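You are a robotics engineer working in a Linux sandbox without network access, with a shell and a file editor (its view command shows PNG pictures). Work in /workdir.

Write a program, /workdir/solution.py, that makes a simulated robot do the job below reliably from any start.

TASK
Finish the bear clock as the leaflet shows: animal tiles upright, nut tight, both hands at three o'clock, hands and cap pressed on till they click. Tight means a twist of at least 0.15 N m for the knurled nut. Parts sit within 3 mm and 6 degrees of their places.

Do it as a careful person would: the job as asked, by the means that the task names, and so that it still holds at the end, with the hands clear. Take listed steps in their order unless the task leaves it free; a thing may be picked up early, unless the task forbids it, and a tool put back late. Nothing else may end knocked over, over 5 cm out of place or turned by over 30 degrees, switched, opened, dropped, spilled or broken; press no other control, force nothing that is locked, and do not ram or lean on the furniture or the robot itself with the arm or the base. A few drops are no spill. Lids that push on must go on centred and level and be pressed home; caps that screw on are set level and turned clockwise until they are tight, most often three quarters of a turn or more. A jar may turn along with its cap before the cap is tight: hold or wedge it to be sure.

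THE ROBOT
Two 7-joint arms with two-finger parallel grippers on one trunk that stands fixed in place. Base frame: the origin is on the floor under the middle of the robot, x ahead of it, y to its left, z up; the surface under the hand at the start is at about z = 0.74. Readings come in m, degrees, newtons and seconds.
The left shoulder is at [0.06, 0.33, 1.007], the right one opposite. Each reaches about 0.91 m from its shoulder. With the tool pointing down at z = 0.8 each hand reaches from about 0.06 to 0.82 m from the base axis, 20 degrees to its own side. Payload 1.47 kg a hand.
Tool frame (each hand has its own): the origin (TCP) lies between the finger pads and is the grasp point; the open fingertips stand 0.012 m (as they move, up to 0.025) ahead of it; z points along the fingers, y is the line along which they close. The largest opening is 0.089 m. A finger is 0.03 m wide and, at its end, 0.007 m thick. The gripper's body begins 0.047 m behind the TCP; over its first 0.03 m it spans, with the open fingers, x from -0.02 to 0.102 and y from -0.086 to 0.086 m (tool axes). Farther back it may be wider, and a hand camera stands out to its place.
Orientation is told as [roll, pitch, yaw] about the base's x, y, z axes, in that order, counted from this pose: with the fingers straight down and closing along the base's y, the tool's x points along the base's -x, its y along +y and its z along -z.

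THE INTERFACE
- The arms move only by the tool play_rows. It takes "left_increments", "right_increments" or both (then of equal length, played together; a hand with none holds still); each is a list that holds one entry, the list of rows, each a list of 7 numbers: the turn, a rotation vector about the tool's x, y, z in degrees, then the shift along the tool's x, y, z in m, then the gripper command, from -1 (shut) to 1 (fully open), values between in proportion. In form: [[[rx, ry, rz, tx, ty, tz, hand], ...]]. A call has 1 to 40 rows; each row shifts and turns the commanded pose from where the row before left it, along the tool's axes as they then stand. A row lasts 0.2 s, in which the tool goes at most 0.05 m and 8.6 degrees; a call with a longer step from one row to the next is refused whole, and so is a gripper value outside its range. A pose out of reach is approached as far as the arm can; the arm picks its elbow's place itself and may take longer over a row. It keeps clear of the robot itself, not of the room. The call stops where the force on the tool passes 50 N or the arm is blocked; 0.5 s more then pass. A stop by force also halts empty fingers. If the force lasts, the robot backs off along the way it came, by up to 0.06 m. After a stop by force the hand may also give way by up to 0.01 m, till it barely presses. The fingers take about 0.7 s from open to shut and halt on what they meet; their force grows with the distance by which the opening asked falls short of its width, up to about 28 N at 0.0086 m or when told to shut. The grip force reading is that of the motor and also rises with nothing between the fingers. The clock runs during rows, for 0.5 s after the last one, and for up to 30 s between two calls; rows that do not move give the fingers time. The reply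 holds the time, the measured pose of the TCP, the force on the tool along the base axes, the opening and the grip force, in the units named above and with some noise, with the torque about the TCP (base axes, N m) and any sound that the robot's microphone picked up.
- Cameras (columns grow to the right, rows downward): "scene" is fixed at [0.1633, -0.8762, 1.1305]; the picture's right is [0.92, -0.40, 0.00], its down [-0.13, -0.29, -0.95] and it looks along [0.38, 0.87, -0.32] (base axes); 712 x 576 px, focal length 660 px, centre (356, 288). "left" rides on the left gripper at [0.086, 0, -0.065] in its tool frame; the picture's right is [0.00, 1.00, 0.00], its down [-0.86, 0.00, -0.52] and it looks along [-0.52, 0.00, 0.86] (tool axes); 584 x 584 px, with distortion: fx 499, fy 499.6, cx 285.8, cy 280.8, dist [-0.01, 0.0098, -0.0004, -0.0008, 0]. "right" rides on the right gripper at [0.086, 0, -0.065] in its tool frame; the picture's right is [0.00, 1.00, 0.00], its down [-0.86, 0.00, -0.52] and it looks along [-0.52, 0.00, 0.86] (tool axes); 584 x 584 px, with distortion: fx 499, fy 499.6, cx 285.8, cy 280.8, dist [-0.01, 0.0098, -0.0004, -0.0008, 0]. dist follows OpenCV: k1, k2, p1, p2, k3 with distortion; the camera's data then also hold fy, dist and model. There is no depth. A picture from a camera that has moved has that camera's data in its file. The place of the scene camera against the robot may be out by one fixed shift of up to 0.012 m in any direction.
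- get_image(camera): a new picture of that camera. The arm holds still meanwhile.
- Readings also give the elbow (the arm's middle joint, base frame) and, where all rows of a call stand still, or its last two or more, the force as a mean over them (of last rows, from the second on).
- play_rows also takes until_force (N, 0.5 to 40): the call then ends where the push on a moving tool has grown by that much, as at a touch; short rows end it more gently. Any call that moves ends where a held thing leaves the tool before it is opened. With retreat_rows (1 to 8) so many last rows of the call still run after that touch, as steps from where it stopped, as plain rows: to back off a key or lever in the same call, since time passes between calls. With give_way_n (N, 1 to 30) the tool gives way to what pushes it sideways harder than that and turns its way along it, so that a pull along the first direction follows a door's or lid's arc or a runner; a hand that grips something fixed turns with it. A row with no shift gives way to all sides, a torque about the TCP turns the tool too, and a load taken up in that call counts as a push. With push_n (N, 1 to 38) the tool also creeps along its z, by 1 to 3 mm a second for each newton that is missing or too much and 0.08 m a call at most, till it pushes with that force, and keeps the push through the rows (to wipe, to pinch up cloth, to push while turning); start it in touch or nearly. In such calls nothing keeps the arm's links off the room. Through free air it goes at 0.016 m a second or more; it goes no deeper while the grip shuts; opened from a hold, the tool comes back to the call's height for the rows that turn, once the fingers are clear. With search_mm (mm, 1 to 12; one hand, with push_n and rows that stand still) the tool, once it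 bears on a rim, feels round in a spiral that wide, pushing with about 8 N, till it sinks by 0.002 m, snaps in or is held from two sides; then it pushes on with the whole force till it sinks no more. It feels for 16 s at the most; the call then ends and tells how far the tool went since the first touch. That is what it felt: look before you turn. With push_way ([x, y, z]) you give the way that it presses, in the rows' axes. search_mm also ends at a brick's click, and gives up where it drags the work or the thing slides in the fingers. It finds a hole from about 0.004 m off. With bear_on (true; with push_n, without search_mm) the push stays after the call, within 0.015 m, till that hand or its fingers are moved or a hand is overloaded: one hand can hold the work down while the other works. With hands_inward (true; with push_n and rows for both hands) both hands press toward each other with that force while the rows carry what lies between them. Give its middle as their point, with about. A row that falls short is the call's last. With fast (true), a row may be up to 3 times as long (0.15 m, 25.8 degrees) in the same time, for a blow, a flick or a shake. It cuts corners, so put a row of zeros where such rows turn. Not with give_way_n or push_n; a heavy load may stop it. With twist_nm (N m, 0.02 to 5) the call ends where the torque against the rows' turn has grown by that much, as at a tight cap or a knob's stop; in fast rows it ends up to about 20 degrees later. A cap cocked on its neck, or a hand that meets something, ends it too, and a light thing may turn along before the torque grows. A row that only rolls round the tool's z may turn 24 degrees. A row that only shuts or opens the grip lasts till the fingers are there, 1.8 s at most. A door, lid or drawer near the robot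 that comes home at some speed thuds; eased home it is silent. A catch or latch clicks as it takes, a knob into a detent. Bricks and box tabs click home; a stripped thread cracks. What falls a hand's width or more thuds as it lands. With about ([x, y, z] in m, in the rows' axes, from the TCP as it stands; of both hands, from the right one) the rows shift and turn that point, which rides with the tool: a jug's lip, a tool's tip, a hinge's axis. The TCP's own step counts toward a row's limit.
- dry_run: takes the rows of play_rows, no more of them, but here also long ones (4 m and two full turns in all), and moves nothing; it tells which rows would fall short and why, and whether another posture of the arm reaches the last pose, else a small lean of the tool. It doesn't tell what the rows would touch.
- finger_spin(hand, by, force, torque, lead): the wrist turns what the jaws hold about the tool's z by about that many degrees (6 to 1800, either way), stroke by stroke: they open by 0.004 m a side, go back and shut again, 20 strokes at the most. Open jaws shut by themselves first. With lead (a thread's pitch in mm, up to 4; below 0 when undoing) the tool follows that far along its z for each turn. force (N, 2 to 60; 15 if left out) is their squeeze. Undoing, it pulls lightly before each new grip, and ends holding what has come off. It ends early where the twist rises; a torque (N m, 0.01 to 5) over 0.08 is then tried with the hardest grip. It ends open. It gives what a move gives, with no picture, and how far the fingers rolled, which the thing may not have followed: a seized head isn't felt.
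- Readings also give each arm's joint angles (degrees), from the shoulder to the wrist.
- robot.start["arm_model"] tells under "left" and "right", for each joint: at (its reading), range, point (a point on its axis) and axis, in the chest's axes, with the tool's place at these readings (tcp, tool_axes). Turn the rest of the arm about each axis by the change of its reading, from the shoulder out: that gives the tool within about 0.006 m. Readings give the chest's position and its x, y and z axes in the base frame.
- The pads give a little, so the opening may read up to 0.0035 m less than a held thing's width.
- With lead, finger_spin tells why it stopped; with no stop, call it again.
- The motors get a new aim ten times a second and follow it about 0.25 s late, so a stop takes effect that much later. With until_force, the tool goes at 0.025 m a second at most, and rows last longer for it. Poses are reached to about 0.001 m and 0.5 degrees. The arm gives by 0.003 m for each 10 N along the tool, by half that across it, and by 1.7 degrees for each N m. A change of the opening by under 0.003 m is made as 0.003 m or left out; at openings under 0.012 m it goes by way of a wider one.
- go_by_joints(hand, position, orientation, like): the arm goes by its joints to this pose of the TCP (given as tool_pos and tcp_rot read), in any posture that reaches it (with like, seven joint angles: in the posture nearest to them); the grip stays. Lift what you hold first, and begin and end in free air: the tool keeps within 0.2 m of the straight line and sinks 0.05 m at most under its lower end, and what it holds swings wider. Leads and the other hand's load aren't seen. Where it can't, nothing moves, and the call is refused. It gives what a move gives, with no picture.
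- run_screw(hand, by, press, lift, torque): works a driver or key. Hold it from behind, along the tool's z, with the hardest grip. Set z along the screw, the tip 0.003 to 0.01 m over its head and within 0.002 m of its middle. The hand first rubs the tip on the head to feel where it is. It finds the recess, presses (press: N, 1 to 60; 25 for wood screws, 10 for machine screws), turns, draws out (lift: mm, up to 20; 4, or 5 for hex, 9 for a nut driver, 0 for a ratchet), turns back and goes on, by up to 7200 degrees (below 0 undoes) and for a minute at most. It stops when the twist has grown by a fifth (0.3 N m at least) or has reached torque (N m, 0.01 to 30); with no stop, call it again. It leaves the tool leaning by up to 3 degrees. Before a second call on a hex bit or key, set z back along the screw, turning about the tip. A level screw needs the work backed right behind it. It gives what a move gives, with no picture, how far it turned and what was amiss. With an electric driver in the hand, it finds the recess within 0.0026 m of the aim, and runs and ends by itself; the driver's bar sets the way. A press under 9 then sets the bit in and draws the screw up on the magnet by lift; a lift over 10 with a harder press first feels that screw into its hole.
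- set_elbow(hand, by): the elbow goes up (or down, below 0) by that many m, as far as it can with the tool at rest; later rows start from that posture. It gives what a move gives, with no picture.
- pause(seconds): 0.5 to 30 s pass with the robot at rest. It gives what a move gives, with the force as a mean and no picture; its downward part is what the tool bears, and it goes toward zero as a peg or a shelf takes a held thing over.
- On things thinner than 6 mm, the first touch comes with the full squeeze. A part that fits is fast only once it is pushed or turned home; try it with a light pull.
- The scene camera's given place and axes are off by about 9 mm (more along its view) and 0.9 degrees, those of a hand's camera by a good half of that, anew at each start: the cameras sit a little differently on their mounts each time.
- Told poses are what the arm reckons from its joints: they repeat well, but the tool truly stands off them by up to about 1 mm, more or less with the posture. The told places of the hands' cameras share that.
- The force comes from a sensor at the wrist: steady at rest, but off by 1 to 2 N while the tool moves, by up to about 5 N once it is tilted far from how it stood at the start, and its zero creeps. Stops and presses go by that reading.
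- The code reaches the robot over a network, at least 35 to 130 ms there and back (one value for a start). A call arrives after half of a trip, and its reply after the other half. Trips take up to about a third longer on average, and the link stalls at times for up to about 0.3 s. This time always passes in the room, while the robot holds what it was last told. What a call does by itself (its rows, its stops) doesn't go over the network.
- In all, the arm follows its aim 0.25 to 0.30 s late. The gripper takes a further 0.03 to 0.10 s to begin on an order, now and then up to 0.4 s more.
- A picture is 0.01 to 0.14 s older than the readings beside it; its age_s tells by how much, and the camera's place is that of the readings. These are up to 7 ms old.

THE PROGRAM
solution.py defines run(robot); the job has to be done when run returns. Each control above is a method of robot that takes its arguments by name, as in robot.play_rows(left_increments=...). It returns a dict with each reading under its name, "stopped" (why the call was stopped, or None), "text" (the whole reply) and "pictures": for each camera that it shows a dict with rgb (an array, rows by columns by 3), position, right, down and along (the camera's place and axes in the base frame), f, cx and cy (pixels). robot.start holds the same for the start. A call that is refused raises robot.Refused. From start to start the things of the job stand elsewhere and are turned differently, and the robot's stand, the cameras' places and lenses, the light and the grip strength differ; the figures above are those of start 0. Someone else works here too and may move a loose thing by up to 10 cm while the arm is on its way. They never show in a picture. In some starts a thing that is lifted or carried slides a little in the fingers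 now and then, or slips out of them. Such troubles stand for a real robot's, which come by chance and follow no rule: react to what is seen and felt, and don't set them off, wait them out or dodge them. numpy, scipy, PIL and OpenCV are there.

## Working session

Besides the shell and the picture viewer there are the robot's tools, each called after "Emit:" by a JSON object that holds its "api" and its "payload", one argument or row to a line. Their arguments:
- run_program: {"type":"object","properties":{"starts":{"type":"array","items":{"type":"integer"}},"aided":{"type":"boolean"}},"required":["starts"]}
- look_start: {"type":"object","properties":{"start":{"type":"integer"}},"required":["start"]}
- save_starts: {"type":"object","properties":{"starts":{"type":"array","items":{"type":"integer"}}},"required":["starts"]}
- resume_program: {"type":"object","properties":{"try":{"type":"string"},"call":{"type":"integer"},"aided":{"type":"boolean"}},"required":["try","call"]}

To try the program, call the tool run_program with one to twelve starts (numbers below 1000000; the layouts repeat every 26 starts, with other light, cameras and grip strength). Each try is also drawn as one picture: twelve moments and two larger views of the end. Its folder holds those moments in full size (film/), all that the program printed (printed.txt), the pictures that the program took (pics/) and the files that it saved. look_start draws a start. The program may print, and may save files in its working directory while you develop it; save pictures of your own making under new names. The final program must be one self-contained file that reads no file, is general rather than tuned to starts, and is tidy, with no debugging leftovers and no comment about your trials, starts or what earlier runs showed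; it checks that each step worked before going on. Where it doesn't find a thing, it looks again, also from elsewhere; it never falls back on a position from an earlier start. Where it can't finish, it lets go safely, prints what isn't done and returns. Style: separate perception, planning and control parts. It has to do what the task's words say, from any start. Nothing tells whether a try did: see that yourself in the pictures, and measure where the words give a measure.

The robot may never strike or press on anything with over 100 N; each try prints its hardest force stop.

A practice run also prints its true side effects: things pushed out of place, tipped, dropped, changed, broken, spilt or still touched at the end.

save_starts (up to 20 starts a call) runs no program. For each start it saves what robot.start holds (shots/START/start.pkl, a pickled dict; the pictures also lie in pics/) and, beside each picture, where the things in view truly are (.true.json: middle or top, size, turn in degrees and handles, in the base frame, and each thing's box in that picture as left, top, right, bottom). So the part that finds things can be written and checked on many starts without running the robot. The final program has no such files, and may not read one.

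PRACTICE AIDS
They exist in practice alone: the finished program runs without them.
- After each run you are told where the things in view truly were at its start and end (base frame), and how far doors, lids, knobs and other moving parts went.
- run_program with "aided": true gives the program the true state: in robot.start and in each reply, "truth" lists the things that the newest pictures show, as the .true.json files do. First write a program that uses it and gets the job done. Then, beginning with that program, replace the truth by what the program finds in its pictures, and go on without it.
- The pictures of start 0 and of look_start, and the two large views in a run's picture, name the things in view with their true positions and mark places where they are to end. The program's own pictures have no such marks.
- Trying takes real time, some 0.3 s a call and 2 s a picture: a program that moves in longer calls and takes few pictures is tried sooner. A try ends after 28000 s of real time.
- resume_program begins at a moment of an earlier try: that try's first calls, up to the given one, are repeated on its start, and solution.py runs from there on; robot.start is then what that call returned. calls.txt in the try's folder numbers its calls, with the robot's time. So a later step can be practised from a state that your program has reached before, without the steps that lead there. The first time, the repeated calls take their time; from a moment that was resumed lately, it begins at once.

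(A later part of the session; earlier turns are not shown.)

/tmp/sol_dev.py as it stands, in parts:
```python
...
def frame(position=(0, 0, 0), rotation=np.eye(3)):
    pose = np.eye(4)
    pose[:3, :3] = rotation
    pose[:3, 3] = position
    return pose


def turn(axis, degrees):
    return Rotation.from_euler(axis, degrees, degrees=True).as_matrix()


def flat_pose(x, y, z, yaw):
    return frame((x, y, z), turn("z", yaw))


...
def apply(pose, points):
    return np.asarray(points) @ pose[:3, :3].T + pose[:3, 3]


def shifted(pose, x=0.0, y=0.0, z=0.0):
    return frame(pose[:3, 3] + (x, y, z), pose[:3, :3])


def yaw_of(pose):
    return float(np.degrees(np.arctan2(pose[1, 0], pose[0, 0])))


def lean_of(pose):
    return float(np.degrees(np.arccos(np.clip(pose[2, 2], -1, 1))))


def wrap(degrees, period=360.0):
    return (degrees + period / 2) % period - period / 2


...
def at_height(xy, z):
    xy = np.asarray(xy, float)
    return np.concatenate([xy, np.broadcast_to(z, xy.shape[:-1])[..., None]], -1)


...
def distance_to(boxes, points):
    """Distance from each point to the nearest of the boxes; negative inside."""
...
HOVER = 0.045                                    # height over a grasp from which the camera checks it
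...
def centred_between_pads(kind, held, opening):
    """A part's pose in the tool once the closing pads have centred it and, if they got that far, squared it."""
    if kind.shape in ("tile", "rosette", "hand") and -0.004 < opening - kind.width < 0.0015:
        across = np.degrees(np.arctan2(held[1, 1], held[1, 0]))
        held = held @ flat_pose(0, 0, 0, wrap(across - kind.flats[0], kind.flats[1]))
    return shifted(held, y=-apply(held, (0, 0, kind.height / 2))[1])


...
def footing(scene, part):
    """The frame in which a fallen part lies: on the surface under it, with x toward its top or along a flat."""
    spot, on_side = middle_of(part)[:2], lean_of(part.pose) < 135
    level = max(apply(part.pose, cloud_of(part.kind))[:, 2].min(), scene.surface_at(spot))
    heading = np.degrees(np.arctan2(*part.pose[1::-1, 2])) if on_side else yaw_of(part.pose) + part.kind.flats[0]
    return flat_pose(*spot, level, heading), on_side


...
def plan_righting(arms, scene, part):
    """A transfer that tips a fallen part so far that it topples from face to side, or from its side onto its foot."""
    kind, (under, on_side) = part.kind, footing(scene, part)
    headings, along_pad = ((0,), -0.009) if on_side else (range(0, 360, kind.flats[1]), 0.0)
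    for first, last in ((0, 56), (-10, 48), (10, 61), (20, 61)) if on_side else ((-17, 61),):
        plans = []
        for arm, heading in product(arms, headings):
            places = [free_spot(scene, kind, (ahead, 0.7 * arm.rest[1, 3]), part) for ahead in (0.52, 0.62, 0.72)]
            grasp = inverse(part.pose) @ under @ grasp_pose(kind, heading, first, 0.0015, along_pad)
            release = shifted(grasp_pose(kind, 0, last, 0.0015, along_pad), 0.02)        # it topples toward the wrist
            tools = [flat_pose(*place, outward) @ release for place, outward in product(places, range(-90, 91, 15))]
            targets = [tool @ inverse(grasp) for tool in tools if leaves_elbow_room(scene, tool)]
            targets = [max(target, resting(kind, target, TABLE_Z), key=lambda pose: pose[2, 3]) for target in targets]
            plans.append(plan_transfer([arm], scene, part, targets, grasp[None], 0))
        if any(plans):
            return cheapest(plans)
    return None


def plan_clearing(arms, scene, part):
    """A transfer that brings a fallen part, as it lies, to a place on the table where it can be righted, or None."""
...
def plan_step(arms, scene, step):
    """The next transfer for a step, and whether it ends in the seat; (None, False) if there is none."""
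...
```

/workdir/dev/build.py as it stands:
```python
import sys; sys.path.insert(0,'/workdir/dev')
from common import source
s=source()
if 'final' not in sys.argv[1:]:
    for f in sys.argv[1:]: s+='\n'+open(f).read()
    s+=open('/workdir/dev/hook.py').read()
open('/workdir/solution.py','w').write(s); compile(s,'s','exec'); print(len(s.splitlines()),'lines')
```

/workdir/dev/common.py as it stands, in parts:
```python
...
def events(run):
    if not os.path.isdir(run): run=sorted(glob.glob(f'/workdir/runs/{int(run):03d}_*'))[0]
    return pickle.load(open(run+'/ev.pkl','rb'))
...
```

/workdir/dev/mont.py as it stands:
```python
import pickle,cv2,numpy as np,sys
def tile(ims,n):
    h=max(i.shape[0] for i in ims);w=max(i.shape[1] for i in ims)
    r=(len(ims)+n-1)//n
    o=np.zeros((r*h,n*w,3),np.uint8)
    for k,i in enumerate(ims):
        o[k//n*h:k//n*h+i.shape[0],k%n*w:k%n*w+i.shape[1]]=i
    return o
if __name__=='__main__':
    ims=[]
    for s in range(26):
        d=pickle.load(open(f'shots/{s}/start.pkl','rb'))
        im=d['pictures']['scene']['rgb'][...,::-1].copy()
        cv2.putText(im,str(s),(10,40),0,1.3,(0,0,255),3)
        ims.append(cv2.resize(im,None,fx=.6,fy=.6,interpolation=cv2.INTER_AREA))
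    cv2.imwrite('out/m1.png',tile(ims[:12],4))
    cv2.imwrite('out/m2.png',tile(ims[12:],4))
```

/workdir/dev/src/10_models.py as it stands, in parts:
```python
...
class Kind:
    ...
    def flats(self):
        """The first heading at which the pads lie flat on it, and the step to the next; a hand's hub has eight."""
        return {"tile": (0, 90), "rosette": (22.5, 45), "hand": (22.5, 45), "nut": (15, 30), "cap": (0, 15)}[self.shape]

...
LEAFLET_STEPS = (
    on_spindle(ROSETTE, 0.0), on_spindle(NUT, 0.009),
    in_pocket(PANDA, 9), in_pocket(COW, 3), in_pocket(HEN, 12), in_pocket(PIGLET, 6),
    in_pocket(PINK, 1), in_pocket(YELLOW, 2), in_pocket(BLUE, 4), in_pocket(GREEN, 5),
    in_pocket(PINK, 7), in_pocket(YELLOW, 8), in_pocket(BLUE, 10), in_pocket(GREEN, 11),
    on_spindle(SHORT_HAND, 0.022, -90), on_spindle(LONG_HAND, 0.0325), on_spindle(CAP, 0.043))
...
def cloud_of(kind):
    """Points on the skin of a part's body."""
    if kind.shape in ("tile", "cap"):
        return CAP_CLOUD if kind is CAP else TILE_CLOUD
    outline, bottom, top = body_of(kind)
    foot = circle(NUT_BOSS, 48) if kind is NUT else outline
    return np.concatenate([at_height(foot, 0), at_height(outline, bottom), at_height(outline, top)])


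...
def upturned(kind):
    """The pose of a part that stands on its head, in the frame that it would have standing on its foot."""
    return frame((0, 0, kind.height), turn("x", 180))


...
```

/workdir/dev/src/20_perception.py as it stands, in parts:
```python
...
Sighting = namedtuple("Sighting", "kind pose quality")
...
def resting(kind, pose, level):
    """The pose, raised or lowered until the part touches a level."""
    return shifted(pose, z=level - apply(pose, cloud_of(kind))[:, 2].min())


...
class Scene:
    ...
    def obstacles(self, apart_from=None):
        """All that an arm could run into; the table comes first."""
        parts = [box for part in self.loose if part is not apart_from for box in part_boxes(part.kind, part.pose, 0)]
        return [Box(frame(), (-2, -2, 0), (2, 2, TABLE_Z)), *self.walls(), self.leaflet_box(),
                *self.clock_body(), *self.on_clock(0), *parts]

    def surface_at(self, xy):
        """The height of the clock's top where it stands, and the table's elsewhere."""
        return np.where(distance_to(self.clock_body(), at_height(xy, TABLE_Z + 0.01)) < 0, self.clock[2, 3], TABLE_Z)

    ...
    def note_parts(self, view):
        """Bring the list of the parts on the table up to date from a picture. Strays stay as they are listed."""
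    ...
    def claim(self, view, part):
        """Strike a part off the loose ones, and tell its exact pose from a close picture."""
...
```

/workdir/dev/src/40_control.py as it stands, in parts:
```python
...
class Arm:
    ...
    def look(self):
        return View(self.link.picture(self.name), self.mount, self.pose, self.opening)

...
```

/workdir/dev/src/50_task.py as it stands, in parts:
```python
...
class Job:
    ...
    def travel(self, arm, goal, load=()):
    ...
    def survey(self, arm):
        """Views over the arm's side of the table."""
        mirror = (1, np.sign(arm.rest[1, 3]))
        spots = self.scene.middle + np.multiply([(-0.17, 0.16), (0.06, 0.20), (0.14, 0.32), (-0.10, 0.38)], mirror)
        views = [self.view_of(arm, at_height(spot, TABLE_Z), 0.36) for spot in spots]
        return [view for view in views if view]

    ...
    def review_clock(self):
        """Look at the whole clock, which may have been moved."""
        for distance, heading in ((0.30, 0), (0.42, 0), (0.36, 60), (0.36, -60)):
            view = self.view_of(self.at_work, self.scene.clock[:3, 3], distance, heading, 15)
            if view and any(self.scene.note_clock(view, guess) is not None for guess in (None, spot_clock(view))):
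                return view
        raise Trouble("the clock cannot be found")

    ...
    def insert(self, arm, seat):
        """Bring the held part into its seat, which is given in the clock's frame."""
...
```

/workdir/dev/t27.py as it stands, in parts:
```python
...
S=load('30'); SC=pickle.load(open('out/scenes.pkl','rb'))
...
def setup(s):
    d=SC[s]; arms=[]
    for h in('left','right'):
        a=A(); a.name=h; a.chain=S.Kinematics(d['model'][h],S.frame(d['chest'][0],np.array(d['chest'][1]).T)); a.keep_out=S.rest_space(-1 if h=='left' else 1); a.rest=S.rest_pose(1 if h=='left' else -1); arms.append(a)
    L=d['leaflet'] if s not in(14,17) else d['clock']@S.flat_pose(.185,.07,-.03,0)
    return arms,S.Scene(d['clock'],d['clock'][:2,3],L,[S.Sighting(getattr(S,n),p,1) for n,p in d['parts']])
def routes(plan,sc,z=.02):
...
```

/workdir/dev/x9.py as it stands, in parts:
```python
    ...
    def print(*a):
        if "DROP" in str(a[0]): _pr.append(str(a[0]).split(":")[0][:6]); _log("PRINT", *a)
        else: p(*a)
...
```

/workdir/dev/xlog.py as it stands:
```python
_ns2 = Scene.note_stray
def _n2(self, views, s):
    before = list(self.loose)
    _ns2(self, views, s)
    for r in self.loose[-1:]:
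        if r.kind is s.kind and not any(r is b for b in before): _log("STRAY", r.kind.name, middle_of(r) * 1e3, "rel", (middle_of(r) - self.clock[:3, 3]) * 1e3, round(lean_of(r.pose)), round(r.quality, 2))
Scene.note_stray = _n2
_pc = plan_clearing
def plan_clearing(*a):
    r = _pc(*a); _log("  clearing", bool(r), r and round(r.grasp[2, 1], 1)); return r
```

```bash
cd /workdir && cp -r dev/src dev/src_bak13 && cat > /tmp/e.py <<'EOF'
import sys; sys.path.insert(0,'dev'); from ed import sub
sub('M','''    """Points on the skin of a part's body."""''','''    """Points on the skin of a part's body, and a hand's tip."""''')
sub('M','''    return np.concatenate([at_height(foot, 0), at_height(outline, bottom), at_height(outline, top)])
''','''    return np.concatenate([at_height(foot, 0), at_height(outline, bottom), at_height(outline, top),
                           [(kind.blade, 0, 0.002)]])
''')
sub('L','''    if kind.shape in ("tile", "rosette", "hand") and -0.004 < opening - kind.width < 0.0015:
        across = np.degrees(np.arctan2(held[1, 1], held[1, 0]))
        held = held @ flat_pose(0, 0, 0, wrap(across - kind.flats[0], kind.flats[1]))
''','''    skew = wrap(np.degrees(np.arctan2(held[1, 1], held[1, 0])) - kind.flats[0], kind.flats[1])
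    on_flats = -0.004 < opening - kind.width < 0.0015 and abs(skew) < 0.45 * kind.flats[1]
    if kind.shape in ("tile", "rosette", "hand") and on_flats:
        held = held @ flat_pose(0, 0, 0, skew)
''')
sub('L','''    """The frame in which a fallen part lies: on the surface under it, with x toward its top or along a flat."""
''','''    """The frame in which a fallen part lies: on the surface under it, with x toward its top, a flat or its tip."""
    if part.kind.blade:
        return part.pose @ upturned(part.kind), False
''')
sub('L','''    """A transfer that tips a fallen part so far that it topples from face to side, or from its side onto its foot."""
    kind, (under, on_side) = part.kind, footing(scene, part)
    headings, along_pad = ((0,), -0.009) if on_side else (range(0, 360, kind.flats[1]), 0.0)
    for first, last in ((0, 56), (-10, 48), (10, 61), (20, 61)) if on_side else ((-17, 61),):
''','''    """A transfer that tips a fallen part so far that it topples from face to side, or from its side onto its foot.

    An upturned hand is stood on its tip, from where it topples onto its foot.
    """
    kind, (under, on_side) = part.kind, footing(scene, part)
    if kind.blade:
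        headings, along_pad, tilts = (180,), 0.009, ((-35, 70), (-28, 76), (-40, 63), (-20, 82))
    elif on_side:
        headings, along_pad, tilts = (0,), -0.009, ((0, 56), (-10, 48), (10, 61), (20, 61))
    else:
        headings, along_pad, tilts = range(0, 360, kind.flats[1]), 0.0, ((-17, 61),)
    for first, last in tilts:
''')
EOF
python /tmp/e.py && cat dev/common.py && cat > dev/t66.py <<'EOF'
from t27 import *
from collections import Counter
rng=np.random.default_rng(int(sys.argv[1])); cnt=Counter()
for n in range(int(sys.argv[2])):
    s=rng.integers(26); arms,sc=setup(s); k=rng.choice([14,15,15]); st=S.LEAFLET_STEPS[k]
    for e in S.LEAFLET_STEPS[:k]:
        c=[p for p in sc.loose if p.kind is e.kind]
        if c: sc.loose=[p for p in sc.loose if p is not c[0]]
        sc.done.append(e)
    src=[p for p in sc.loose if p.kind is st.kind]
    sc.loose=[p for p in sc.loose if p.kind is not st.kind]; kind=st.kind
    where=rng.choice(['dial','table'])
    for _ in range(500):
        a=rng.uniform(0,7); r=rng.uniform(.03,.08)
        xy=sc.clock[:2,3]+r*np.array((np.cos(a),np.sin(a)))
        if where=='table':
            xy=src[0].pose[:2,3]+(sc.clock[:2,3]-src[0].pose[:2,3])*rng.uniform(0,.6)+rng.normal(0,.025,2)
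            if np.linalg.norm(xy-sc.clock[:2,3])<.14: continue
        lie=S.frame(rotation=S.turn('y',6))@S.upturned(kind)
        pose=S.resting(kind,S.flat_pose(*xy,0,rng.uniform(0,360))@lie,float(sc.surface_at(xy)))
        pts=S.apply(S.shifted(pose,z=.002),np.concatenate([S.cloud_of(kind),np.linspace((0,0,.002),(kind.blade,0,.002),12)]))
        if S.distance_to(sc.obstacles(),pts).min()>0.0005: break
    part=S.Sighting(kind,pose,1); sc.loose.append(part); t=time.time()
    p=S.plan_righting(arms,sc,part); r='right' if p else ''
    if not p: p=S.plan_clearing(arms,sc,part); r='clear' if p else 'NONE'
    tool=p and p.part.pose@p.grasp
    print(s,kind.name,where,np.round((xy-sc.middle)*1e3),round(S.yaw_of(pose)),r,p and (p.arm.name,round(p.cost,1),np.round(p.target[:3,3],3),round(S.lean_of(p.target)),round(180-S.lean_of(tool)),round(180-S.lean_of(p.target@p.grasp)),routes(p,sc)),f'{time.time()-t:.1f}s',flush=True)
    cnt[where,r]+=1
print(sorted((f'{a} {c}',n) for (a,c),n in cnt.items()))
EOF
cd /workdir && OMP_NUM_THREADS=1 PYTHONPATH=dev timeout 550 python dev/t66.py 1 24
```

```text
import sys,glob,json,pickle,time,os
sys.path.insert(0,'/workdir/dev')
import numpy as np,cv2
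from mont import tile
np.set_printoptions(precision=2,suppress=True,linewidth=200)
def source(upto='99'):
    return ''.join(open(f).read() for f in sorted(glob.glob('/workdir/dev/src/*.py')) if os.path.basename(f)[:2]<=upto)
def load(upto='99'):
    import types
    m=types.ModuleType('sol'); sys.modules['sol']=m; open('/tmp/sol_dev.py','w').write(source(upto)); exec(compile(source(upto),'/tmp/sol_dev.py','exec'),m.__dict__); return m
def tool_of(S,read,h):
    return S.frame(read[h+'_tool_pos'],S.Rotation.from_euler('xyz',read[h+'_tcp_rot'],degrees=True).as_matrix()@np.diag([-1.,1,-1]))
def draw(S,im,view,kind,pose,col=(0,255,0),sc=1):
    c=S.joined(*S.part_contours(kind,S.apply(S.inverse(pose),view.eye)))
    for u in view.project(S.apply(pose,c.points)):
        cv2.circle(im,tuple(np.round(((u+.5)*sc-.5)*16).astype(int)),8,col,-1,cv2.LINE_AA,4)
def kinds(S): return {k.name:k for k in S.TILES+S.FITTINGS}
def events(run):
    if not os.path.isdir(run): run=sorted(glob.glob(f'/workdir/runs/{int(run):03d}_*'))[0]
    return pickle.load(open(run+'/ev.pkl','rb'))
def view_of(S,D,i):
    e=D['ev'][i]; p=dict(e['pic']); p['rgb']=cv2.imdecode(p['rgb'],1)
    return S.View(p,D['mounts'][e['arm']],e['tool'],e['opening'])
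def bgr(v,sc=1,gamma=1):
    im=(255*(v.rgb[...,::-1]/255)**gamma).astype(np.uint8).copy()
    return im if sc==1 else cv2.resize(im,None,fx=sc,fy=sc,interpolation=cv2.INTER_CUBIC)
def dots(im,px,col,sc=1):
    for u in px: cv2.circle(im,tuple(np.round(((u+.5)*sc-.5)*16).astype(int)),8,col,-1,cv2.LINE_AA,4)
def delta(S,a,b):
    e=S.inverse(a)@b
    return np.r_[e[:3,3]*1e3,S.Rotation.from_matrix(e[:3,:3]).as_rotvec(degrees=True)]
def crop(im,c,r):
    x,y=np.round(c).astype(int); return cv2.copyMakeBorder(im,r,r,r,r,0)[max(y,0):max(y,0)+2*r,max(x,0):max(x,0)+2*r]Traceback (most recent call last):
  File "/workdir/dev/t66.py", line 1, in <module>
    from t27 import *
  File "/workdir/dev/t27.py", line 1, in <module>
    from common import *
  File "/workdir/dev/common.py", line 3, in <module>
    import numpy as np,cv2
ModuleNotFoundError: No module named 'cv2'
```

```bash
cd /workdir && OMP_NUM_THREADS=1 timeout 550 python dev/t66.py 1 24
```

```text
12 long hand table [ -22. -379.] 147 right ('right', np.float64(0.7), array([ 0.72, -0.25,  0.81]), 75, 29, 70, '') 0.2s
24 long hand table [  82. -219.] 109 right ('right', np.float64(1.9), array([ 0.48, -0.31,  0.81]), 75, 29, 70, '') 0.2s
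3 long hand table [  68. -351.] 175 clear ('right', np.float64(0.8), array([ 0.5 , -0.25,  0.75]), 180, 6, 0, '') 3.2s
3 short hand table [-135. -203.] -11 clear ('right', np.float64(0.1), array([ 0.5 , -0.24,  0.75]), 180, 6, 0, '') 3.7s
10 long hand dial [ 57. -18.] 94 right ('right', np.float64(1.4), array([ 0.72, -0.25,  0.81]), 75, 29, 70, 'joints ') 0.7s
3 long hand table [  31. -209.] -114 right ('right', np.float64(1.9), array([ 0.52, -0.26,  0.81]), 76, 22, 76, '') 0.3s
19 long hand table [ -54. -370.] -44 right ('right', np.float64(2.4), array([ 0.6 , -0.31,  0.81]), 75, 29, 70, '') 0.3s
4 short hand dial [ 23. -68.] 101 right ('right', np.float64(1.9), array([ 0.67, -0.25,  0.79]), 75, 29, 70, 'joints ') 0.4s
12 short hand table [ -55. -268.] 152 right ('right', np.float64(0.9), array([ 0.72, -0.25,  0.79]), 75, 29, 70, '') 0.2s
16 long hand table [  37. -147.] -122 clear ('right', np.float64(1.1), array([ 0.49, -0.24,  0.75]), 180, 7, 10, '') 2.8s
6 short hand table [ -28. -369.] 135 right ('right', np.float64(0.9), array([ 0.77, -0.26,  0.79]), 75, 29, 70, 'joints ') 0.3s
19 long hand dial [  5. -39.] 143 NONE None 2.3s
13 short hand table [  29. -199.] -125 clear ('right', np.float64(0.7), array([ 0.5 , -0.24,  0.75]), 180, 6, 0, '') 2.9s
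6 short hand dial [-42.  39.] 71 right ('left', np.float64(1.5), array([0.75, 0.28, 0.79]), 75, 29, 70, '') 0.3s
19 long hand dial [ 38. -52.] 46 right ('right', np.float64(1.8), array([ 0.6 , -0.31,  0.81]), 75, 29, 70, '') 0.2s
6 short hand dial [-62.  12.] 164 clear ('left', np.float64(0.7), array([0.49, 0.24, 0.75]), 180, 4, 10, '') 3.0s
5 long hand dial [ 18. -45.] 161 clear ('left', np.float64(1.9), array([0.5 , 0.24, 0.75]), 180, 6, 0, '') 2.4s
21 long hand dial [ 34. -49.] -30 right ('right', np.float64(1.2), array([ 0.72, -0.26,  0.81]), 75, 29, 70, '') 0.3s
25 long hand dial [33. 44.] -77 right ('left', np.float64(1.2), array([0.61, 0.25, 0.81]), 75, 29, 70, 'joints ') 0.4s
13 long hand dial [ 35. -44.] 54 right ('right', np.float64(2.8), array([ 0.58, -0.32,  0.81]), 75, 29, 70, '') 0.2s
2 long hand dial [53. 31.] -110 right ('left', np.float64(1.9), array([0.51, 0.26, 0.81]), 75, 29, 70, '') 0.2s
10 long hand table [  59. -243.] -179 clear ('right', np.float64(0.8), array([ 0.5 , -0.24,  0.75]), 180, 6, 0, '') 3.0s
0 short hand dial [38. 22.] -91 right ('left', np.float64(2.1), array([0.53, 0.25, 0.79]), 75, 29, 70, '') 0.2s
12 long hand dial [ 57. -20.] -70 right ('left', np.float64(2.0), array([0.51, 0.28, 0.81]), 75, 29, 70, '') 0.2s
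[('dial NONE', 1), ('dial clear', 2), ('dial right', 10), ('table clear', 5), ('table right', 6)]
```

```bash
cd /workdir && cat > /tmp/e.py <<'EOF'
import sys; sys.path.insert(0,'dev'); from ed import sub
sub('L','''    targets = [flat_pose(*place, yaw) @ lie for place, yaw in product(places, range(-90, 91, 30))]
''','''    targets = [flat_pose(*place, yaw) @ lie for place, yaw in product(places, range(0, 360, 30))]
''')
sub('L','''    for headings in ((0, 180), (90, 270)) if on_side else (range(0, 360, kind.flats[1]),):   # by its sides, or its ends
''','''    by_sides = range(0, 360, 180 if on_side or kind.blade else kind.flats[1])
    for headings in (by_sides, (90, 270)) if on_side else (by_sides,):   # or else by its ends
''')
EOF
python /tmp/e.py; cat > dev/t67.py <<'EOF'
from t27 import *
from collections import Counter
rng=np.random.default_rng(int(sys.argv[1])); cnt=Counter()
for n in range(int(sys.argv[2])):
    s=rng.integers(26); arms,sc=setup(s); k=rng.choice([1,5,9,13,14,15,15,16,16]); st=S.LEAFLET_STEPS[k]
    for e in S.LEAFLET_STEPS[:k]:
        c=[p for p in sc.loose if p.kind is e.kind]
        if c: sc.loose=[p for p in sc.loose if p is not c[0]]
        sc.done.append(e)
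    src=[p for p in sc.loose if p.kind is st.kind]
    if not src: continue
    sc.loose=[p for p in sc.loose if p.kind is not st.kind]; kind=st.kind
    where=rng.choice(['dial','dial','table'])
    for _ in range(500):
        a=rng.uniform(0,7); r=rng.uniform(.02,.085)
        xy=sc.clock[:2,3]+r*np.array((np.cos(a),np.sin(a)))
        if where=='table':
            xy=src[0].pose[:2,3]+(sc.clock[:2,3]-src[0].pose[:2,3])*rng.uniform(0,.6)+rng.normal(0,.025,2)
            if np.linalg.norm(xy-sc.clock[:2,3])<.14: continue
        pose=S.resting(kind,S.flat_pose(*xy,0,rng.uniform(0,360)),float(sc.surface_at(xy)))
        pts=S.apply(S.shifted(pose,z=.002),np.concatenate([S.cloud_of(kind),np.linspace((0,0,.002),(kind.blade,0,.002),12)]))
        if S.distance_to(sc.obstacles(),pts).min()>0.0005: break
    part=S.Sighting(kind,pose,1); sc.loose.append(part); t=time.time()
    p,seats=S.plan_step(arms,sc,st); r='NONE' if not p else 'seat' if seats else 'stage'
    if not p: print(s,kind.name,where,np.round((xy-sc.middle)*1e3),round(S.yaw_of(pose)),r,f'{time.time()-t:.1f}s',flush=True)
    cnt[where,kind.shape,r]+=1
print(sorted((f'{a} {b} {c}',n) for (a,b,c),n in cnt.items()))
EOF
cd /workdir && (OMP_NUM_THREADS=1 timeout 550 python dev/t67.py 1 110 > /tmp/o1 & OMP_NUM_THREADS=1 timeout 550 python dev/t66.py 2 100 | grep -E "NO|^\[" > /tmp/o2; wait; cat /tmp/o1 /tmp/o2)
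```

```text
9 long hand dial [  3. -49.] 150 NONE 7.5s
13 cap dial [56. 15.] -179 NONE 1.6s
[('dial cap NONE', 1), ('dial cap seat', 6), ('dial cap stage', 5), ('dial hand NONE', 1), ('dial hand seat', 14), ('dial hand stage', 7), ('dial nut seat', 3), ('dial nut stage', 3), ('dial tile seat', 30), ('table cap seat', 6), ('table cap stage', 2), ('table hand seat', 12), ('table hand stage', 3), ('table nut seat', 1), ('table nut stage', 1), ('table tile seat', 8), ('table tile stage', 1)]
21 short hand dial [ 29. -19.] -144 NONE None 3.4s
13 long hand dial [  6. -57.] 15 NONE None 3.5s
21 short hand dial [ 24. -22.] -8 NONE None 3.3s
21 long hand dial [  6. -34.] 169 NONE None 3.2s
18 long hand dial [  8. -43.] 175 NONE None 3.5s
20 short hand dial [-32. -10.] 112 NONE None 4.7s
9 long hand dial [ 19. -54.] -132 NONE None 3.5s
1 short hand dial [ 24. -22.] 6 NONE None 3.6s
25 long hand dial [17. 33.] 164 NONE None 3.2s
25 short hand dial [35.  3.] -44 NONE None 3.1s
[('dial NONE', 10), ('dial clear', 26), ('dial right', 18), ('table clear', 5), ('table right', 41)]
```

```bash
cd /workdir && cat > /tmp/e.py <<'EOF'
import sys; sys.path.insert(0,'dev'); from ed import sub
sub('T','''        self.travel(arm, shifted(plan.part.pose @ plan.grasp, z=HOVER))
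        pose = scene.claim(arm.look(), plan.part)
        grasp = pose @ plan.grasp
        scene.tried.append(grasp)
''','''        scene.tried.append(plan.part.pose @ plan.grasp)
        self.travel(arm, shifted(plan.part.pose @ plan.grasp, z=HOVER))
        pose = scene.claim(arm.look(), plan.part)
        grasp = pose @ plan.grasp
''')
EOF
python /tmp/e.py; cat dev/hook.py; ls runs | tail -12; for s in 10 17 20 24; do echo == $s; grep -n "DROPPED long" runs/059_start$s/log.txt; grep -n -A6 "DROPPED long" runs/059_start$s/log.txt | cut -c1-160 | tail -8; done; head -5 runs/059_start10/calls.txt
```

```text
# ---- dev hook ----
import pickle as _pk, time as _tm, traceback as _tb, builtins as _bi
_LOG = open("log.txt", "w", buffering=1)
_EV = []
_T = [0.0]
np.set_printoptions(precision=2, suppress=True, linewidth=250)
def _log(*a): _bi.print(f"{_T[0]:6.1f}", *a, file=_LOG)
def print(*a): _bi.print(f"{_T[0]:.0f}", " ".join(map(str, a))[:90]); _log("PRINT", *a)
def _d(a, b):
    e = inverse(a) @ b
    return np.r_[e[:3, 3] * 1e3, Rotation.from_matrix(e[:3, :3]).as_rotvec(degrees=True)]
_call = Link.call
_N = [0]
def _c(self, control, **k):
    r = _call(self, control, **k); _T[0] = r["t"]; _N[0] += 1
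    h = k.get("hand") or ("left" if "left_increments" in k else "right")
    n = len(k[h + "_increments"][0]) if control == "play_rows" else ""
    o = {a: b for a, b in k.items() if "increments" not in a and a not in ("hand", "position", "orientation", "like", "push_way")}
    x = {a: b for a, b in r.items() if not a.startswith(("left", "right", "chest", "stopped")) and a not in ("t", "text", "truth", "pictures")}
    _log(f"#{_N[0]}", h[0], control[:6], n, o or "", np.array(r[h + "_tool_pos"]) * 1e3, "F", r[h + "_force"], "Mz", r[h + "_moment"][2], "w", r[h + "_width"], "J", np.round(r[h + "_joint angles"]).astype(int), x or "", (r["stopped"] or "")[:300].replace("the force on the tool changed by as much as was asked; the commanded pose now lies on the row's line, as far al", "TOUCH")[:200])
    return r
Link.call = _c
_pic = Link.picture
def _p(self, camera):
    _N[0] += 1
    return _pic(self, camera)
Link.picture = _p
_look = Arm.look
def _l(self):
    pic = self.link.picture(self.name)
    v = View(pic, self.mount, self.pose, self.opening); v.n = len(_EV)
    pic = dict(pic); pic["rgb"] = cv2.imencode(".png", np.asarray(pic["rgb"]))[1]
    _EV.append(dict(pic=pic, arm=self.name, mount=self.mount, tool=self.pose, opening=self.opening, call=_N[0], fits=[],
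                    clock=_JOB[0].scene.clock, leaflet=_JOB[0].scene.leaflet, done=[(s.kind.name, s.seat) for s in _JOB[0].scene.done]))
    _log(f"#{_N[0]} picture {v.n}", self.name, "pose-aim", _d(self.aim, self.pose))
    return v
Arm.look = _l
def _wrap(name, show):
    f = globals()[name]
    def g(*a, **k):
        t = _tm.process_time(); r = f(*a, **k); show(r, _tm.process_time() - t, *a, **k); return r
    globals()[name] = g
def _rec(v, *x): _EV[v.n]["fits"].append(x)
def _sp(r, t, v, *a, **k):
    _log("   parts", f"{t:.1f}s", [f"{s.kind.name[:5]} {s.pose[0,3]*1e3:.1f} {s.pose[1,3]*1e3:.1f} {yaw_of(s.pose):.0f} q{s.quality:.2f}" for s in r])
    for s in r: _rec(v, "part", s.kind.name, s.pose, s.quality)
_wrap("find_parts", _sp)
def _sh(r, t, v, kind, held, *a, **k):
    _log("   held", kind.name, _d(held, r.pose), f"q{r.quality:.2f} {t:.1f}s"); _rec(v, "held", kind.name, v.tool @ r.pose, r.quality, held)
_wrap("fit_held", _sh)
def _sc(r, t, v, guess, *a, **k):
    _log("   clock", None if r is None else _d(guess, r)); _rec(v, "clock", None, r, 0, guess)
_wrap("fit_clock", _sc)
_wrap("calibrate", lambda r, t, *a: _log("   calib", _d(np.eye(4), r[0]), r[1][:3, 3] * 1e3, round(yaw_of(r[1]), 2), "err", round(r[2] * 1e3, 2)))
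_wrap("find_leaflet", lambda r, t, *a: _log("   leaflet", None if r is None else (r[:2, 3] * 1e3, round(yaw_of(r))), f"{t:.1f}s"))
_sus = Scene.suspect
def _su(self, v, kind, near):
    t = _tm.process_time(); r = _sus(self, v, kind, near)
    _log("   suspect", kind.name, r and (middle_of(r) * 1e3, round(lean_of(r.pose)), round(r.quality, 2)), f"{_tm.process_time() - t:.1f}s")
    if r: _rec(v, "part", kind.name, r.pose, r.quality)
    return r
Scene.suspect = _su
_ns = Scene.note_stray
def _n(self, views, s):
    _ns(self, views, s)
    r = self.loose[-1] if self.loose else s._replace(kind=None)
    if r.kind is s.kind:
        for v in views: _rec(v, "part", r.kind.name, r.pose, r.quality)
Scene.note_stray = _n
_wrap("plan_carry", lambda r, t, *a: r or _log("   BY JOINTS"))
def _ss(r, t, arms, scene, step):
    p = r[0]
    _log("PLAN", step.kind.name, r[1], p and (p.arm.name, p.part.pose[:2, 3] * 1e3, "tilt", round(np.degrees(np.arcsin(p.grasp[2, 0]))), "cost", round(p.cost, 2)), f"{t:.1f}s")
_wrap("plan_step", _ss)
_bf = best_fit
_LAST = []
def best_fit(*a, **k):
    r = _bf(*a, **k); _LAST[:] = [r]; return r
_is = Scene.is_seated
def _iss(self, v, kind, seat, degrees):
    _LAST.clear(); r = _is(self, v, kind, seat, degrees)
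    if _LAST:
        _rec(v, "part", kind.name, _LAST[0].pose, _LAST[0].quality)
        _log("   SEATED", r, kind.name, _d(self.clock @ seat, _LAST[0].pose), round(_LAST[0].quality, 2))
    return r
Scene.is_seated = _iss
_ht = Scene.has_turned
def _htt(self, v, kind, seat):
    r = _ht(self, v, kind, seat); p = _LAST[0]; _rec(v, "part", kind.name, p.pose, p.quality)
    _log("   TURNED", r, kind.name, _d(self.clock @ seat, p.pose), round(p.quality, 2), round(share_in_sight(v, p), 2), "heading", round(wrap(yaw_of(p.pose) - yaw_of(v.tool) - 180))); return r
Scene.has_turned = _htt
_sk = Job.sink
def _snk(self, arm, kind, goal):
    r = _sk(self, arm, kind, goal); _log("   SUNK", r, kind.name, _d(goal, arm.pose)); return r
Job.sink = _snk
_JOB = []
_init = Job.__init__
def _i(self, robot): _JOB.append(self); _init(self, robot)
Job.__init__ = _i
_run = run
def run(robot):
    try:
        _run(robot)
    except Exception:
        _log(_tb.format_exc()); _bi.print(_tb.format_exc()[-150:])
    _pk.dump(dict(ev=_EV, mounts={a.name: a.mount for a in _JOB[0].arms}), open("ev.pkl", "wb"))
    _bi.print("sim time", _T[0], "calls", _N[0])
056_start2055
056_start2056
057_start2050
058_start2050
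059_start10
059_start14
059_start17
059_start20
059_start22
059_start24
059_start3
059_start7
== 10
618: 855.0 DROPPED long hand rel [ 23.32 -75.41  37.38]
642: 878.1 DROPPED long hand rel [  3.09 -19.76  61.58]
--
642: 878.1 DROPPED long hand rel [  3.09 -19.76  61.58]
643- 879.1 #446 r play_r 2  [637.   39.5 872.8] F [0.5, 0.4, 0.0] Mz -0.04 w 0.0238 J [32 51  2 57 -2 72 11]  
644- 880.4 #447 r play_r 1  [637.1  39.5 872.9] F [0.5, 0.5, -0.1] Mz -0.04 w 0.0 J [32 51  2 57 -2 72 11]  
645- 880.4 PRINT long hand: DROP
646- 881.4 #448 r play_r 1  [637.1  39.5 872.9] F [0.5, 0.4, -0.1] Mz -0.04 w 0.0108 J [32 51  2 57 -2 72 11]  
647- 882.6 #449 r play_r 3  [637.   40.3 917.7] F [0.2, 0.4, 0.0] Mz -0.04 w 0.0108 J [32 50  2 50 -2 79 11]  
648- 884.1 #450 r play_r 1  [637.1  40.2 917.7] F [0.2, 0.4, -0.1] Mz -0.03 w 0.0886 J [32 50  2 50 -2 79 11]  
== 17
876:1285.2 DROPPED long hand rel [  59.99 -325.7   -14.82]
900:1311.4 DROPPED long hand rel [  2.77 -18.69  62.08]
--
900:1311.4 DROPPED long hand rel [  2.77 -18.69  62.08]
901-1312.5 #618 r play_r 2  [636.8 -62.7 872.9] F [-0.2, -0.8, 0.6] Mz 0.0 w 0.0232 J [  8  40  23  80 -16  64  17]  
902-1313.7 #619 r play_r 1  [636.8 -62.7 873. ] F [-0.1, -0.8, 0.5] Mz -0.01 w 0.0 J [  8  40  23  80 -16  64  17]  
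903-1313.7 PRINT long hand: DROP
904-1314.7 #620 r play_r 1  [636.8 -62.7 873. ] F [-0.2, -0.8, 0.5] Mz 0.0 w 0.0108 J [  8  40  23  80 -16  64  17]  
905-1316.0 #621 r play_r 3  [636.7 -62.4 917.9] F [-0.2, -0.8, 0.5] Mz 0.0 w 0.0108 J [  9  37  24  76 -15  70  16]  
906-1317.4 #622 r play_r 1  [636.8 -62.5 917.9] F [0.0, -0.9, 0.5] Mz 0.0 w 0.0888 J [  9  37  24  76 -15  70  16]  
== 20
884:1228.0 DROPPED long hand rel [ -4.71 -96.97  29.48]
924:1263.3 DROPPED long hand rel [ -0.6  -60.56  45.38]
--
924:1263.3 DROPPED long hand rel [ -0.6  -60.56  45.38]
925-1264.3 #665 r play_r 2  [631.3 -99.8 856.3] F [-0.1, 0.8, -0.4] Mz 0.03 w 0.0237 J [21 34  2 88 -1 58 -6]  
926-1265.3 #666 r play_r 1  [631.3 -99.8 856.4] F [0.2, 0.4, -0.4] Mz 0.03 w 0.0 J [21 34  2 88 -1 58 -6]  
927-1265.3 PRINT long hand: DROP
928-1266.3 #667 r play_r 1  [631.3 -99.8 856.3] F [0.2, 0.8, -0.4] Mz 0.04 w 0.0108 J [21 34  2 88 -1 58 -6]  
929-1267.5 #668 r play_r 3  [631.5 -99.6 901.6] F [0.2, 0.5, -0.3] Mz 0.02 w 0.0108 J [21 32  2 84 -1 64 -6]  
930-1269.1 #669 r play_r 1  [631.5 -99.6 901.7] F [0.3, 0.4, -0.3] Mz 0.03 w 0.0888 J [21 32  2 84 -1 64 -6]  
== 24
772:1109.1 DROPPED long hand rel [ 24.99 -54.49  48.62]
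772:1109.1 DROPPED long hand rel [ 24.99 -54.49  48.62]
773-1110.1 #542 r play_r 2  [ 607.3 -145.5  861.3] F [0.3, -0.5, 0.1] Mz -0.02 w 0.0232 J [ -2  29  24  99 -14  55  26]  
774-1111.1 #543 r play_r 1  [ 607.6 -145.4  861.4] F [0.4, -0.5, 0.0] Mz -0.01 w 0.0 J [ -2  29  24  99 -14  55  26]  
775-1111.1 PRINT long hand: DROP
776-1112.1 #544 r play_r 1  [ 607.6 -145.3  861.4] F [0.4, -0.5, 0.0] Mz -0.02 w 0.0109 J [ -2  29  24  99 -14  55  26]  
777-1113.3 #545 r play_r 3  [ 608.  -144.8  906.7] F [0.3, -0.5, 0.0] Mz -0.02 w 0.0109 J [ -2  26  25  96 -12  61  25]  
778-1114.7 #546 r play_r 1  [ 607.6 -144.8  906.4] F [0.1, -0.5, -0.2] Mz -0.02 w 0.0883 J [ -2  26  25  96 -12  61  25]  
1 1.9 s go_by_joints
2 3.3 s go_by_joints
3 4.4 s go_by_joints
4 6.1 s go_by_joints
5 9.7 s go_by_joints
```

```bash
cd /workdir && cat > dev/mkres.py <<'EOF'
# usage: mkres.py RUN CALL  -> dev/xres.py (state of that run at that call, for resume_program)
from common import *
run,call=sys.argv[1],int(sys.argv[2]); D=events('runs/'+run)
e=[e for e in D['ev'] if e['call']<=call][-1]
first=[x for x in D['ev'] if x['leaflet'] is not None][0]
L=lambda a:'np.array(%r)'%np.asarray(a).tolist()
open('dev/xres.py','w').write(f'''
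def _pp(self):
    sc = self.scene
    sc.clock, sc.middle, sc.leaflet = {L(e['clock'])}, {L(first['clock'][:2,3])}, {L(e['leaflet'])}
    sc.done = list(LEAFLET_STEPS[:{len(e['done'])}])
    self.arms[0].mount, self.arms[1].mount = {L(D['mounts']['left'])}, {L(D['mounts']['right'])}
    self.at_work = self.arms[{int(e['arm']=='right')}]
    self.last_seen[LEAFLET_STEPS[len(sc.done)].kind] = self.at_work.pose[:2, 3]
    for arm in (self.at_work, *self.arms):
        for view in self.survey(arm) if arm is not self.at_work or not sc.loose else (): sc.note_parts(view)
    self.review_clock()
Job.prepare = _pp
''')
print(len(e['done']),e['arm'])
EOF
python dev/mkres.py 059_start24 545 && python dev/build.py dev/xlog.py dev/xres.py && cat dev/sumlog.py
```

```text
14 right
2209 lines
import sys,re
run=sys.argv[1]; a,b=float(sys.argv[2]),float(sys.argv[3]); pic=None
for l in open(f'runs/{run}/log.txt'):
    w=l.split()
    try: t=float(w[0])
    except: continue
    if ' picture ' in l: pic=w[3]
    if a<=t<=b and re.search('DROPPED|STRAY|PLAN|PRINT|clearing|held|SEATED|SUNK',l):
        l=re.sub(r'array|np.float64|\s+(?=[\]\s])|(?<=\d)\.\d\d(?=[\s,\]])(?<!0\.\d\d)','',l.strip()); print(f'p{pic}',l[:125])
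```

Emit:
{"api": "resume_program", "payload": {
  "try": "059_start24",
  "call": 545
}}

```text
start 24: the program ran to its end; ended at 2841 s after 1186 calls; force stops 0; side effects: none; picture: runs/060_start24/film.png
truly, at the start (base frame, m): cow hour tile middle [0.388, 0.024, 0.747], turned -144.0 degrees; flower tile middle [0.433, -0.26, 0.747], turned -89.0 degrees; flower tile middle [0.514, 0.102, 0.747], turned -68.0 degrees; hen hour tile middle [0.563, -0.294, 0.747], turned 179.0 degrees; flower tile middle [0.627, 0.078, 0.747], turned -58.0 degrees; piglet hour tile middle [0.608, -0.273, 0.747], turned 177.0 degrees; flower tile middle [0.582, 0.209, 0.747], turned 152.0 degrees; flower tile middle [0.504, -0.275, 0.747], turned -15.0 degrees; panda hour tile middle [0.636, 0.154, 0.747], turned 18.0 degrees; flower tile middle [0.718, -0.301, 0.747], turned 80.0 degrees; flower tile middle [0.728, 0.116, 0.747], turned -6.0 degrees; flower tile middle [0.664, -0.301, 0.747], turned 114.0 degrees; rosette middle [0.429, 0.239, 0.744], turned 48.0 degrees; knurled nut middle [0.507, 0.226, 0.746], turned -84.0 degrees; short clock hand middle [0.623, -0.431, 0.745], turned -95.0 degrees; long clock hand middle [0.714, -0.443, 0.745], turned 145.0 degrees
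truly, at the end (base frame, m): cow hour tile middle [0.58, -0.197, 0.772], turned -90.0 degrees; flower tile middle [0.527, -0.183, 0.772], turned -90.0 degrees; flower tile middle [0.489, -0.04, 0.772], turned -90.0 degrees; hen hour tile middle [0.684, -0.093, 0.772], turned -90.0 degrees; flower tile middle [0.527, -0.001, 0.772], turned -90.0 degrees; piglet hour tile middle [0.475, -0.092, 0.772], turned -90.0 degrees; flower tile middle [0.696, 0.137, 0.754], turned 49.0 degrees; flower tile middle [0.632, -0.183, 0.772], turned 0.0 degrees; panda hour tile middle [0.579, 0.013, 0.772], turned -90.0 degrees; flower tile middle [0.671, -0.144, 0.772], turned 90.0 degrees; flower tile middle [0.632, -0.001, 0.772], turned 0.0 degrees; flower tile middle [0.489, -0.145, 0.772], turned -180.0 degrees; rosette middle [0.579, -0.093, 0.774], turned 45.0 degrees; knurled nut middle [0.579, -0.092, 0.785], turned -107.0 degrees; short clock hand middle [0.579, -0.113, 0.797], turned -90.0 degrees; long clock hand middle [0.63, -0.229, 0.76], turned 26.0 degrees
1211 short hand: it does not click
1264 short hand: it does not click
1318 short hand: it does not click
1373 short hand: it does not click
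1429 short hand: it does not click
1484 short hand: it does not click
1537 short hand: it does not click
1592 short hand: it does not click
1649 short hand: it does not click
1703 short hand: it does not click
1758 short hand: it does not click
1815 short hand: it does not click
1872 short hand: it does not click
1926 short hand: it does not click
1980 short hand: it does not click
2033 short hand: it does not click
2090 short hand: it does not click
2147 short hand: it does not click
2203 short hand: it does not click
2260 short hand: it does not click
2316 short hand: it does not click
2371 short hand: it does not click
2426 short hand: it does not click
2480 short hand: it does not click
2536 short hand: it does not click
2591 short hand: it does not click
2647 short hand: it does not click
2700 short hand: it does not click
2755 short hand: it does not click
2811 short hand: it does not click
2841 Not done: short hand, long hand, cap
sim time 2841.1 calls 1186
```

```bash
cd /workdir && python - <<'EOF'
s=open('dev/mkres.py').read()
s=s.replace("sc.done = list(LEAFLET_STEPS[:{len(e['done'])}])","sc.done = list(LEAFLET_STEPS[:{sys.argv[3]}])")
open('dev/mkres.py','w').write(s)
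EOF
python dev/mkres.py 059_start24 545 15 && python dev/build.py dev/xlog.py dev/xres.py
```

```text
14 right
2209 lines
```

Emit:
{"api": "resume_program", "payload": {
  "try": "059_start24",
  "call": 545
}}

```text
start 24: the program ran to its end; ended at 1185 s after 36 calls; force stops 0; side effects: none; picture: runs/061_start24/film.png
truly, at the start (base frame, m): cow hour tile middle [0.388, 0.024, 0.747], turned -144.0 degrees; flower tile middle [0.433, -0.26, 0.747], turned -89.0 degrees; flower tile middle [0.514, 0.102, 0.747], turned -68.0 degrees; hen hour tile middle [0.563, -0.294, 0.747], turned 179.0 degrees; flower tile middle [0.627, 0.078, 0.747], turned -58.0 degrees; piglet hour tile middle [0.608, -0.273, 0.747], turned 177.0 degrees; flower tile middle [0.582, 0.209, 0.747], turned 152.0 degrees; flower tile middle [0.504, -0.275, 0.747], turned -15.0 degrees; panda hour tile middle [0.636, 0.154, 0.747], turned 18.0 degrees; flower tile middle [0.718, -0.301, 0.747], turned 80.0 degrees; flower tile middle [0.728, 0.116, 0.747], turned -6.0 degrees; flower tile middle [0.664, -0.301, 0.747], turned 114.0 degrees; rosette middle [0.429, 0.239, 0.744], turned 48.0 degrees; knurled nut middle [0.507, 0.226, 0.746], turned -84.0 degrees; short clock hand middle [0.623, -0.431, 0.745], turned -95.0 degrees; long clock hand middle [0.714, -0.443, 0.745], turned 145.0 degrees
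truly, at the end (base frame, m): cow hour tile middle [0.583, -0.196, 0.772], turned -90.0 degrees; flower tile middle [0.531, -0.182, 0.772], turned -90.0 degrees; flower tile middle [0.492, -0.039, 0.772], turned -90.0 degrees; hen hour tile middle [0.688, -0.092, 0.772], turned -90.0 degrees; flower tile middle [0.531, 0.0, 0.772], turned -90.0 degrees; piglet hour tile middle [0.478, -0.091, 0.772], turned -90.0 degrees; flower tile middle [0.696, 0.137, 0.754], turned 49.0 degrees; flower tile middle [0.636, -0.182, 0.772], turned 0.0 degrees; panda hour tile middle [0.583, 0.014, 0.772], turned -90.0 degrees; flower tile middle [0.675, -0.143, 0.772], turned 90.0 degrees; flower tile middle [0.636, 0.0, 0.772], turned 0.0 degrees; flower tile middle [0.492, -0.144, 0.772], turned 180.0 degrees; rosette middle [0.583, -0.092, 0.774], turned 45.0 degrees; knurled nut middle [0.583, -0.091, 0.785], turned -107.0 degrees; short clock hand middle [0.583, -0.112, 0.797], turned -90.0 degrees; long clock hand middle [0.632, -0.229, 0.76], turned 25.0 degrees
1184 Not done: long hand, cap
sim time 1184.5 calls 36
```

```bash
cd /workdir && python dev/sumlog.py 061_start24 0 3000; grep -E "suspect|parts" runs/061_start24/log.txt | cut -c1-200; cat dev/t64.py; cat dev/pv.py
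```

```text
p12 1155.8 PLAN long hand False None 7.5s
p13 1165.2 PLAN long hand False None 7.7s
p14 1165.2 PLAN long hand False None 7.8s
p15 1184.5 PRINT Not done: long hand, cap
1123.8    parts 0.8s []
1123.8    parts 1.2s ['long  612.3 -200.2 -58 q0.80']
1123.8    parts 0.7s []
1123.8    parts 0.7s []
1136.7    parts 0.8s []
1136.7    parts 0.7s ['cap 649.1 198.0 0 q0.78']
1136.7    parts 0.7s ['cap 649.2 199.0 -0 q0.85']
1136.7    parts 0.7s ['cap 649.3 197.3 0 q0.92']
1149.9    parts 0.8s []
1149.9    parts 1.2s ['long  612.7 -200.8 -58 q0.81']
1149.9    parts 0.7s []
1149.9    parts 0.8s []
# raw + overlay crops: run:(x,y,z):pics ...
from t27 import *
K=kinds(S); rows=[]; ims=[]; DD={}
for arg in sys.argv[2:]:
    run,P,pics=arg.split(':'); D=DD.setdefault(run,None) or events('runs/'+run); DD[run]=D; P=np.array(eval(P))/1e3
    for i in eval(pics):
        e=D['ev'][i]; v=view_of(S,D,i); sc=3; r=int(float(sys.argv[1])*v.pixels_per_metre(P)); im=bgr(v,sc); c=v.project(P)*sc
        for f in e['fits']:
            if f[0] in('part','held'):
                k=K[f[1]]; c2=S.joined(*S.part_contours(k,S.apply(S.inverse(f[2]),v.eye))[:1 if k.shape=='tile' else 2])
                for u in v.project(S.apply(f[2],c2.points)): cv2.circle(im,tuple(np.round((u+.5)*sc-.5).astype(int)),max(1,r//45),(0,255,0) if k.name!='green flower tile' else (0,0,255),-1)
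        im=cv2.resize(crop(im,np.clip(c,0,584*sc-1),r*sc),(240,240),interpolation=cv2.INTER_AREA); cv2.putText(im,f'{run[9:]} {i}',(2,14),0,.5,(0,255,255),1); ims.append(im)
cv2.imwrite('out/a.png',tile(ims,min(len(ims),5)))
import sys,glob,cv2,numpy as np,re
run=sys.argv[1]; a,n=int(sys.argv[2]),int(sys.argv[3]); cols=int(sys.argv[4]); sc=float(sys.argv[5])
calls=[l.split() for l in open(run+'/calls.txt')]; gi=[int(c[0]) for c in calls if c[-1]=='get_image']
fs=[f for f in sorted(glob.glob(run+'/pics/*.png')) if not f.split('/')[-1].startswith('000')]
assert len(fs)==len(gi),(len(fs),len(gi))
ims=[]
for c,f in [(c,f) for c,f in zip(gi,fs) if c>=a][:n]:
    im=cv2.resize(cv2.imread(f),None,fx=sc,fy=sc,interpolation=cv2.INTER_AREA); cv2.putText(im,f'#{c} {f.split("/")[-1][:-4]}',(4,18),0,.6,(0,255,255),2); ims.append(im)
while len(ims)%cols: ims.append(ims[0]*0)
cv2.imwrite('out/a.png',np.vstack([np.hstack(ims[i:i+cols]) for i in range(0,len(ims),cols)]))
```

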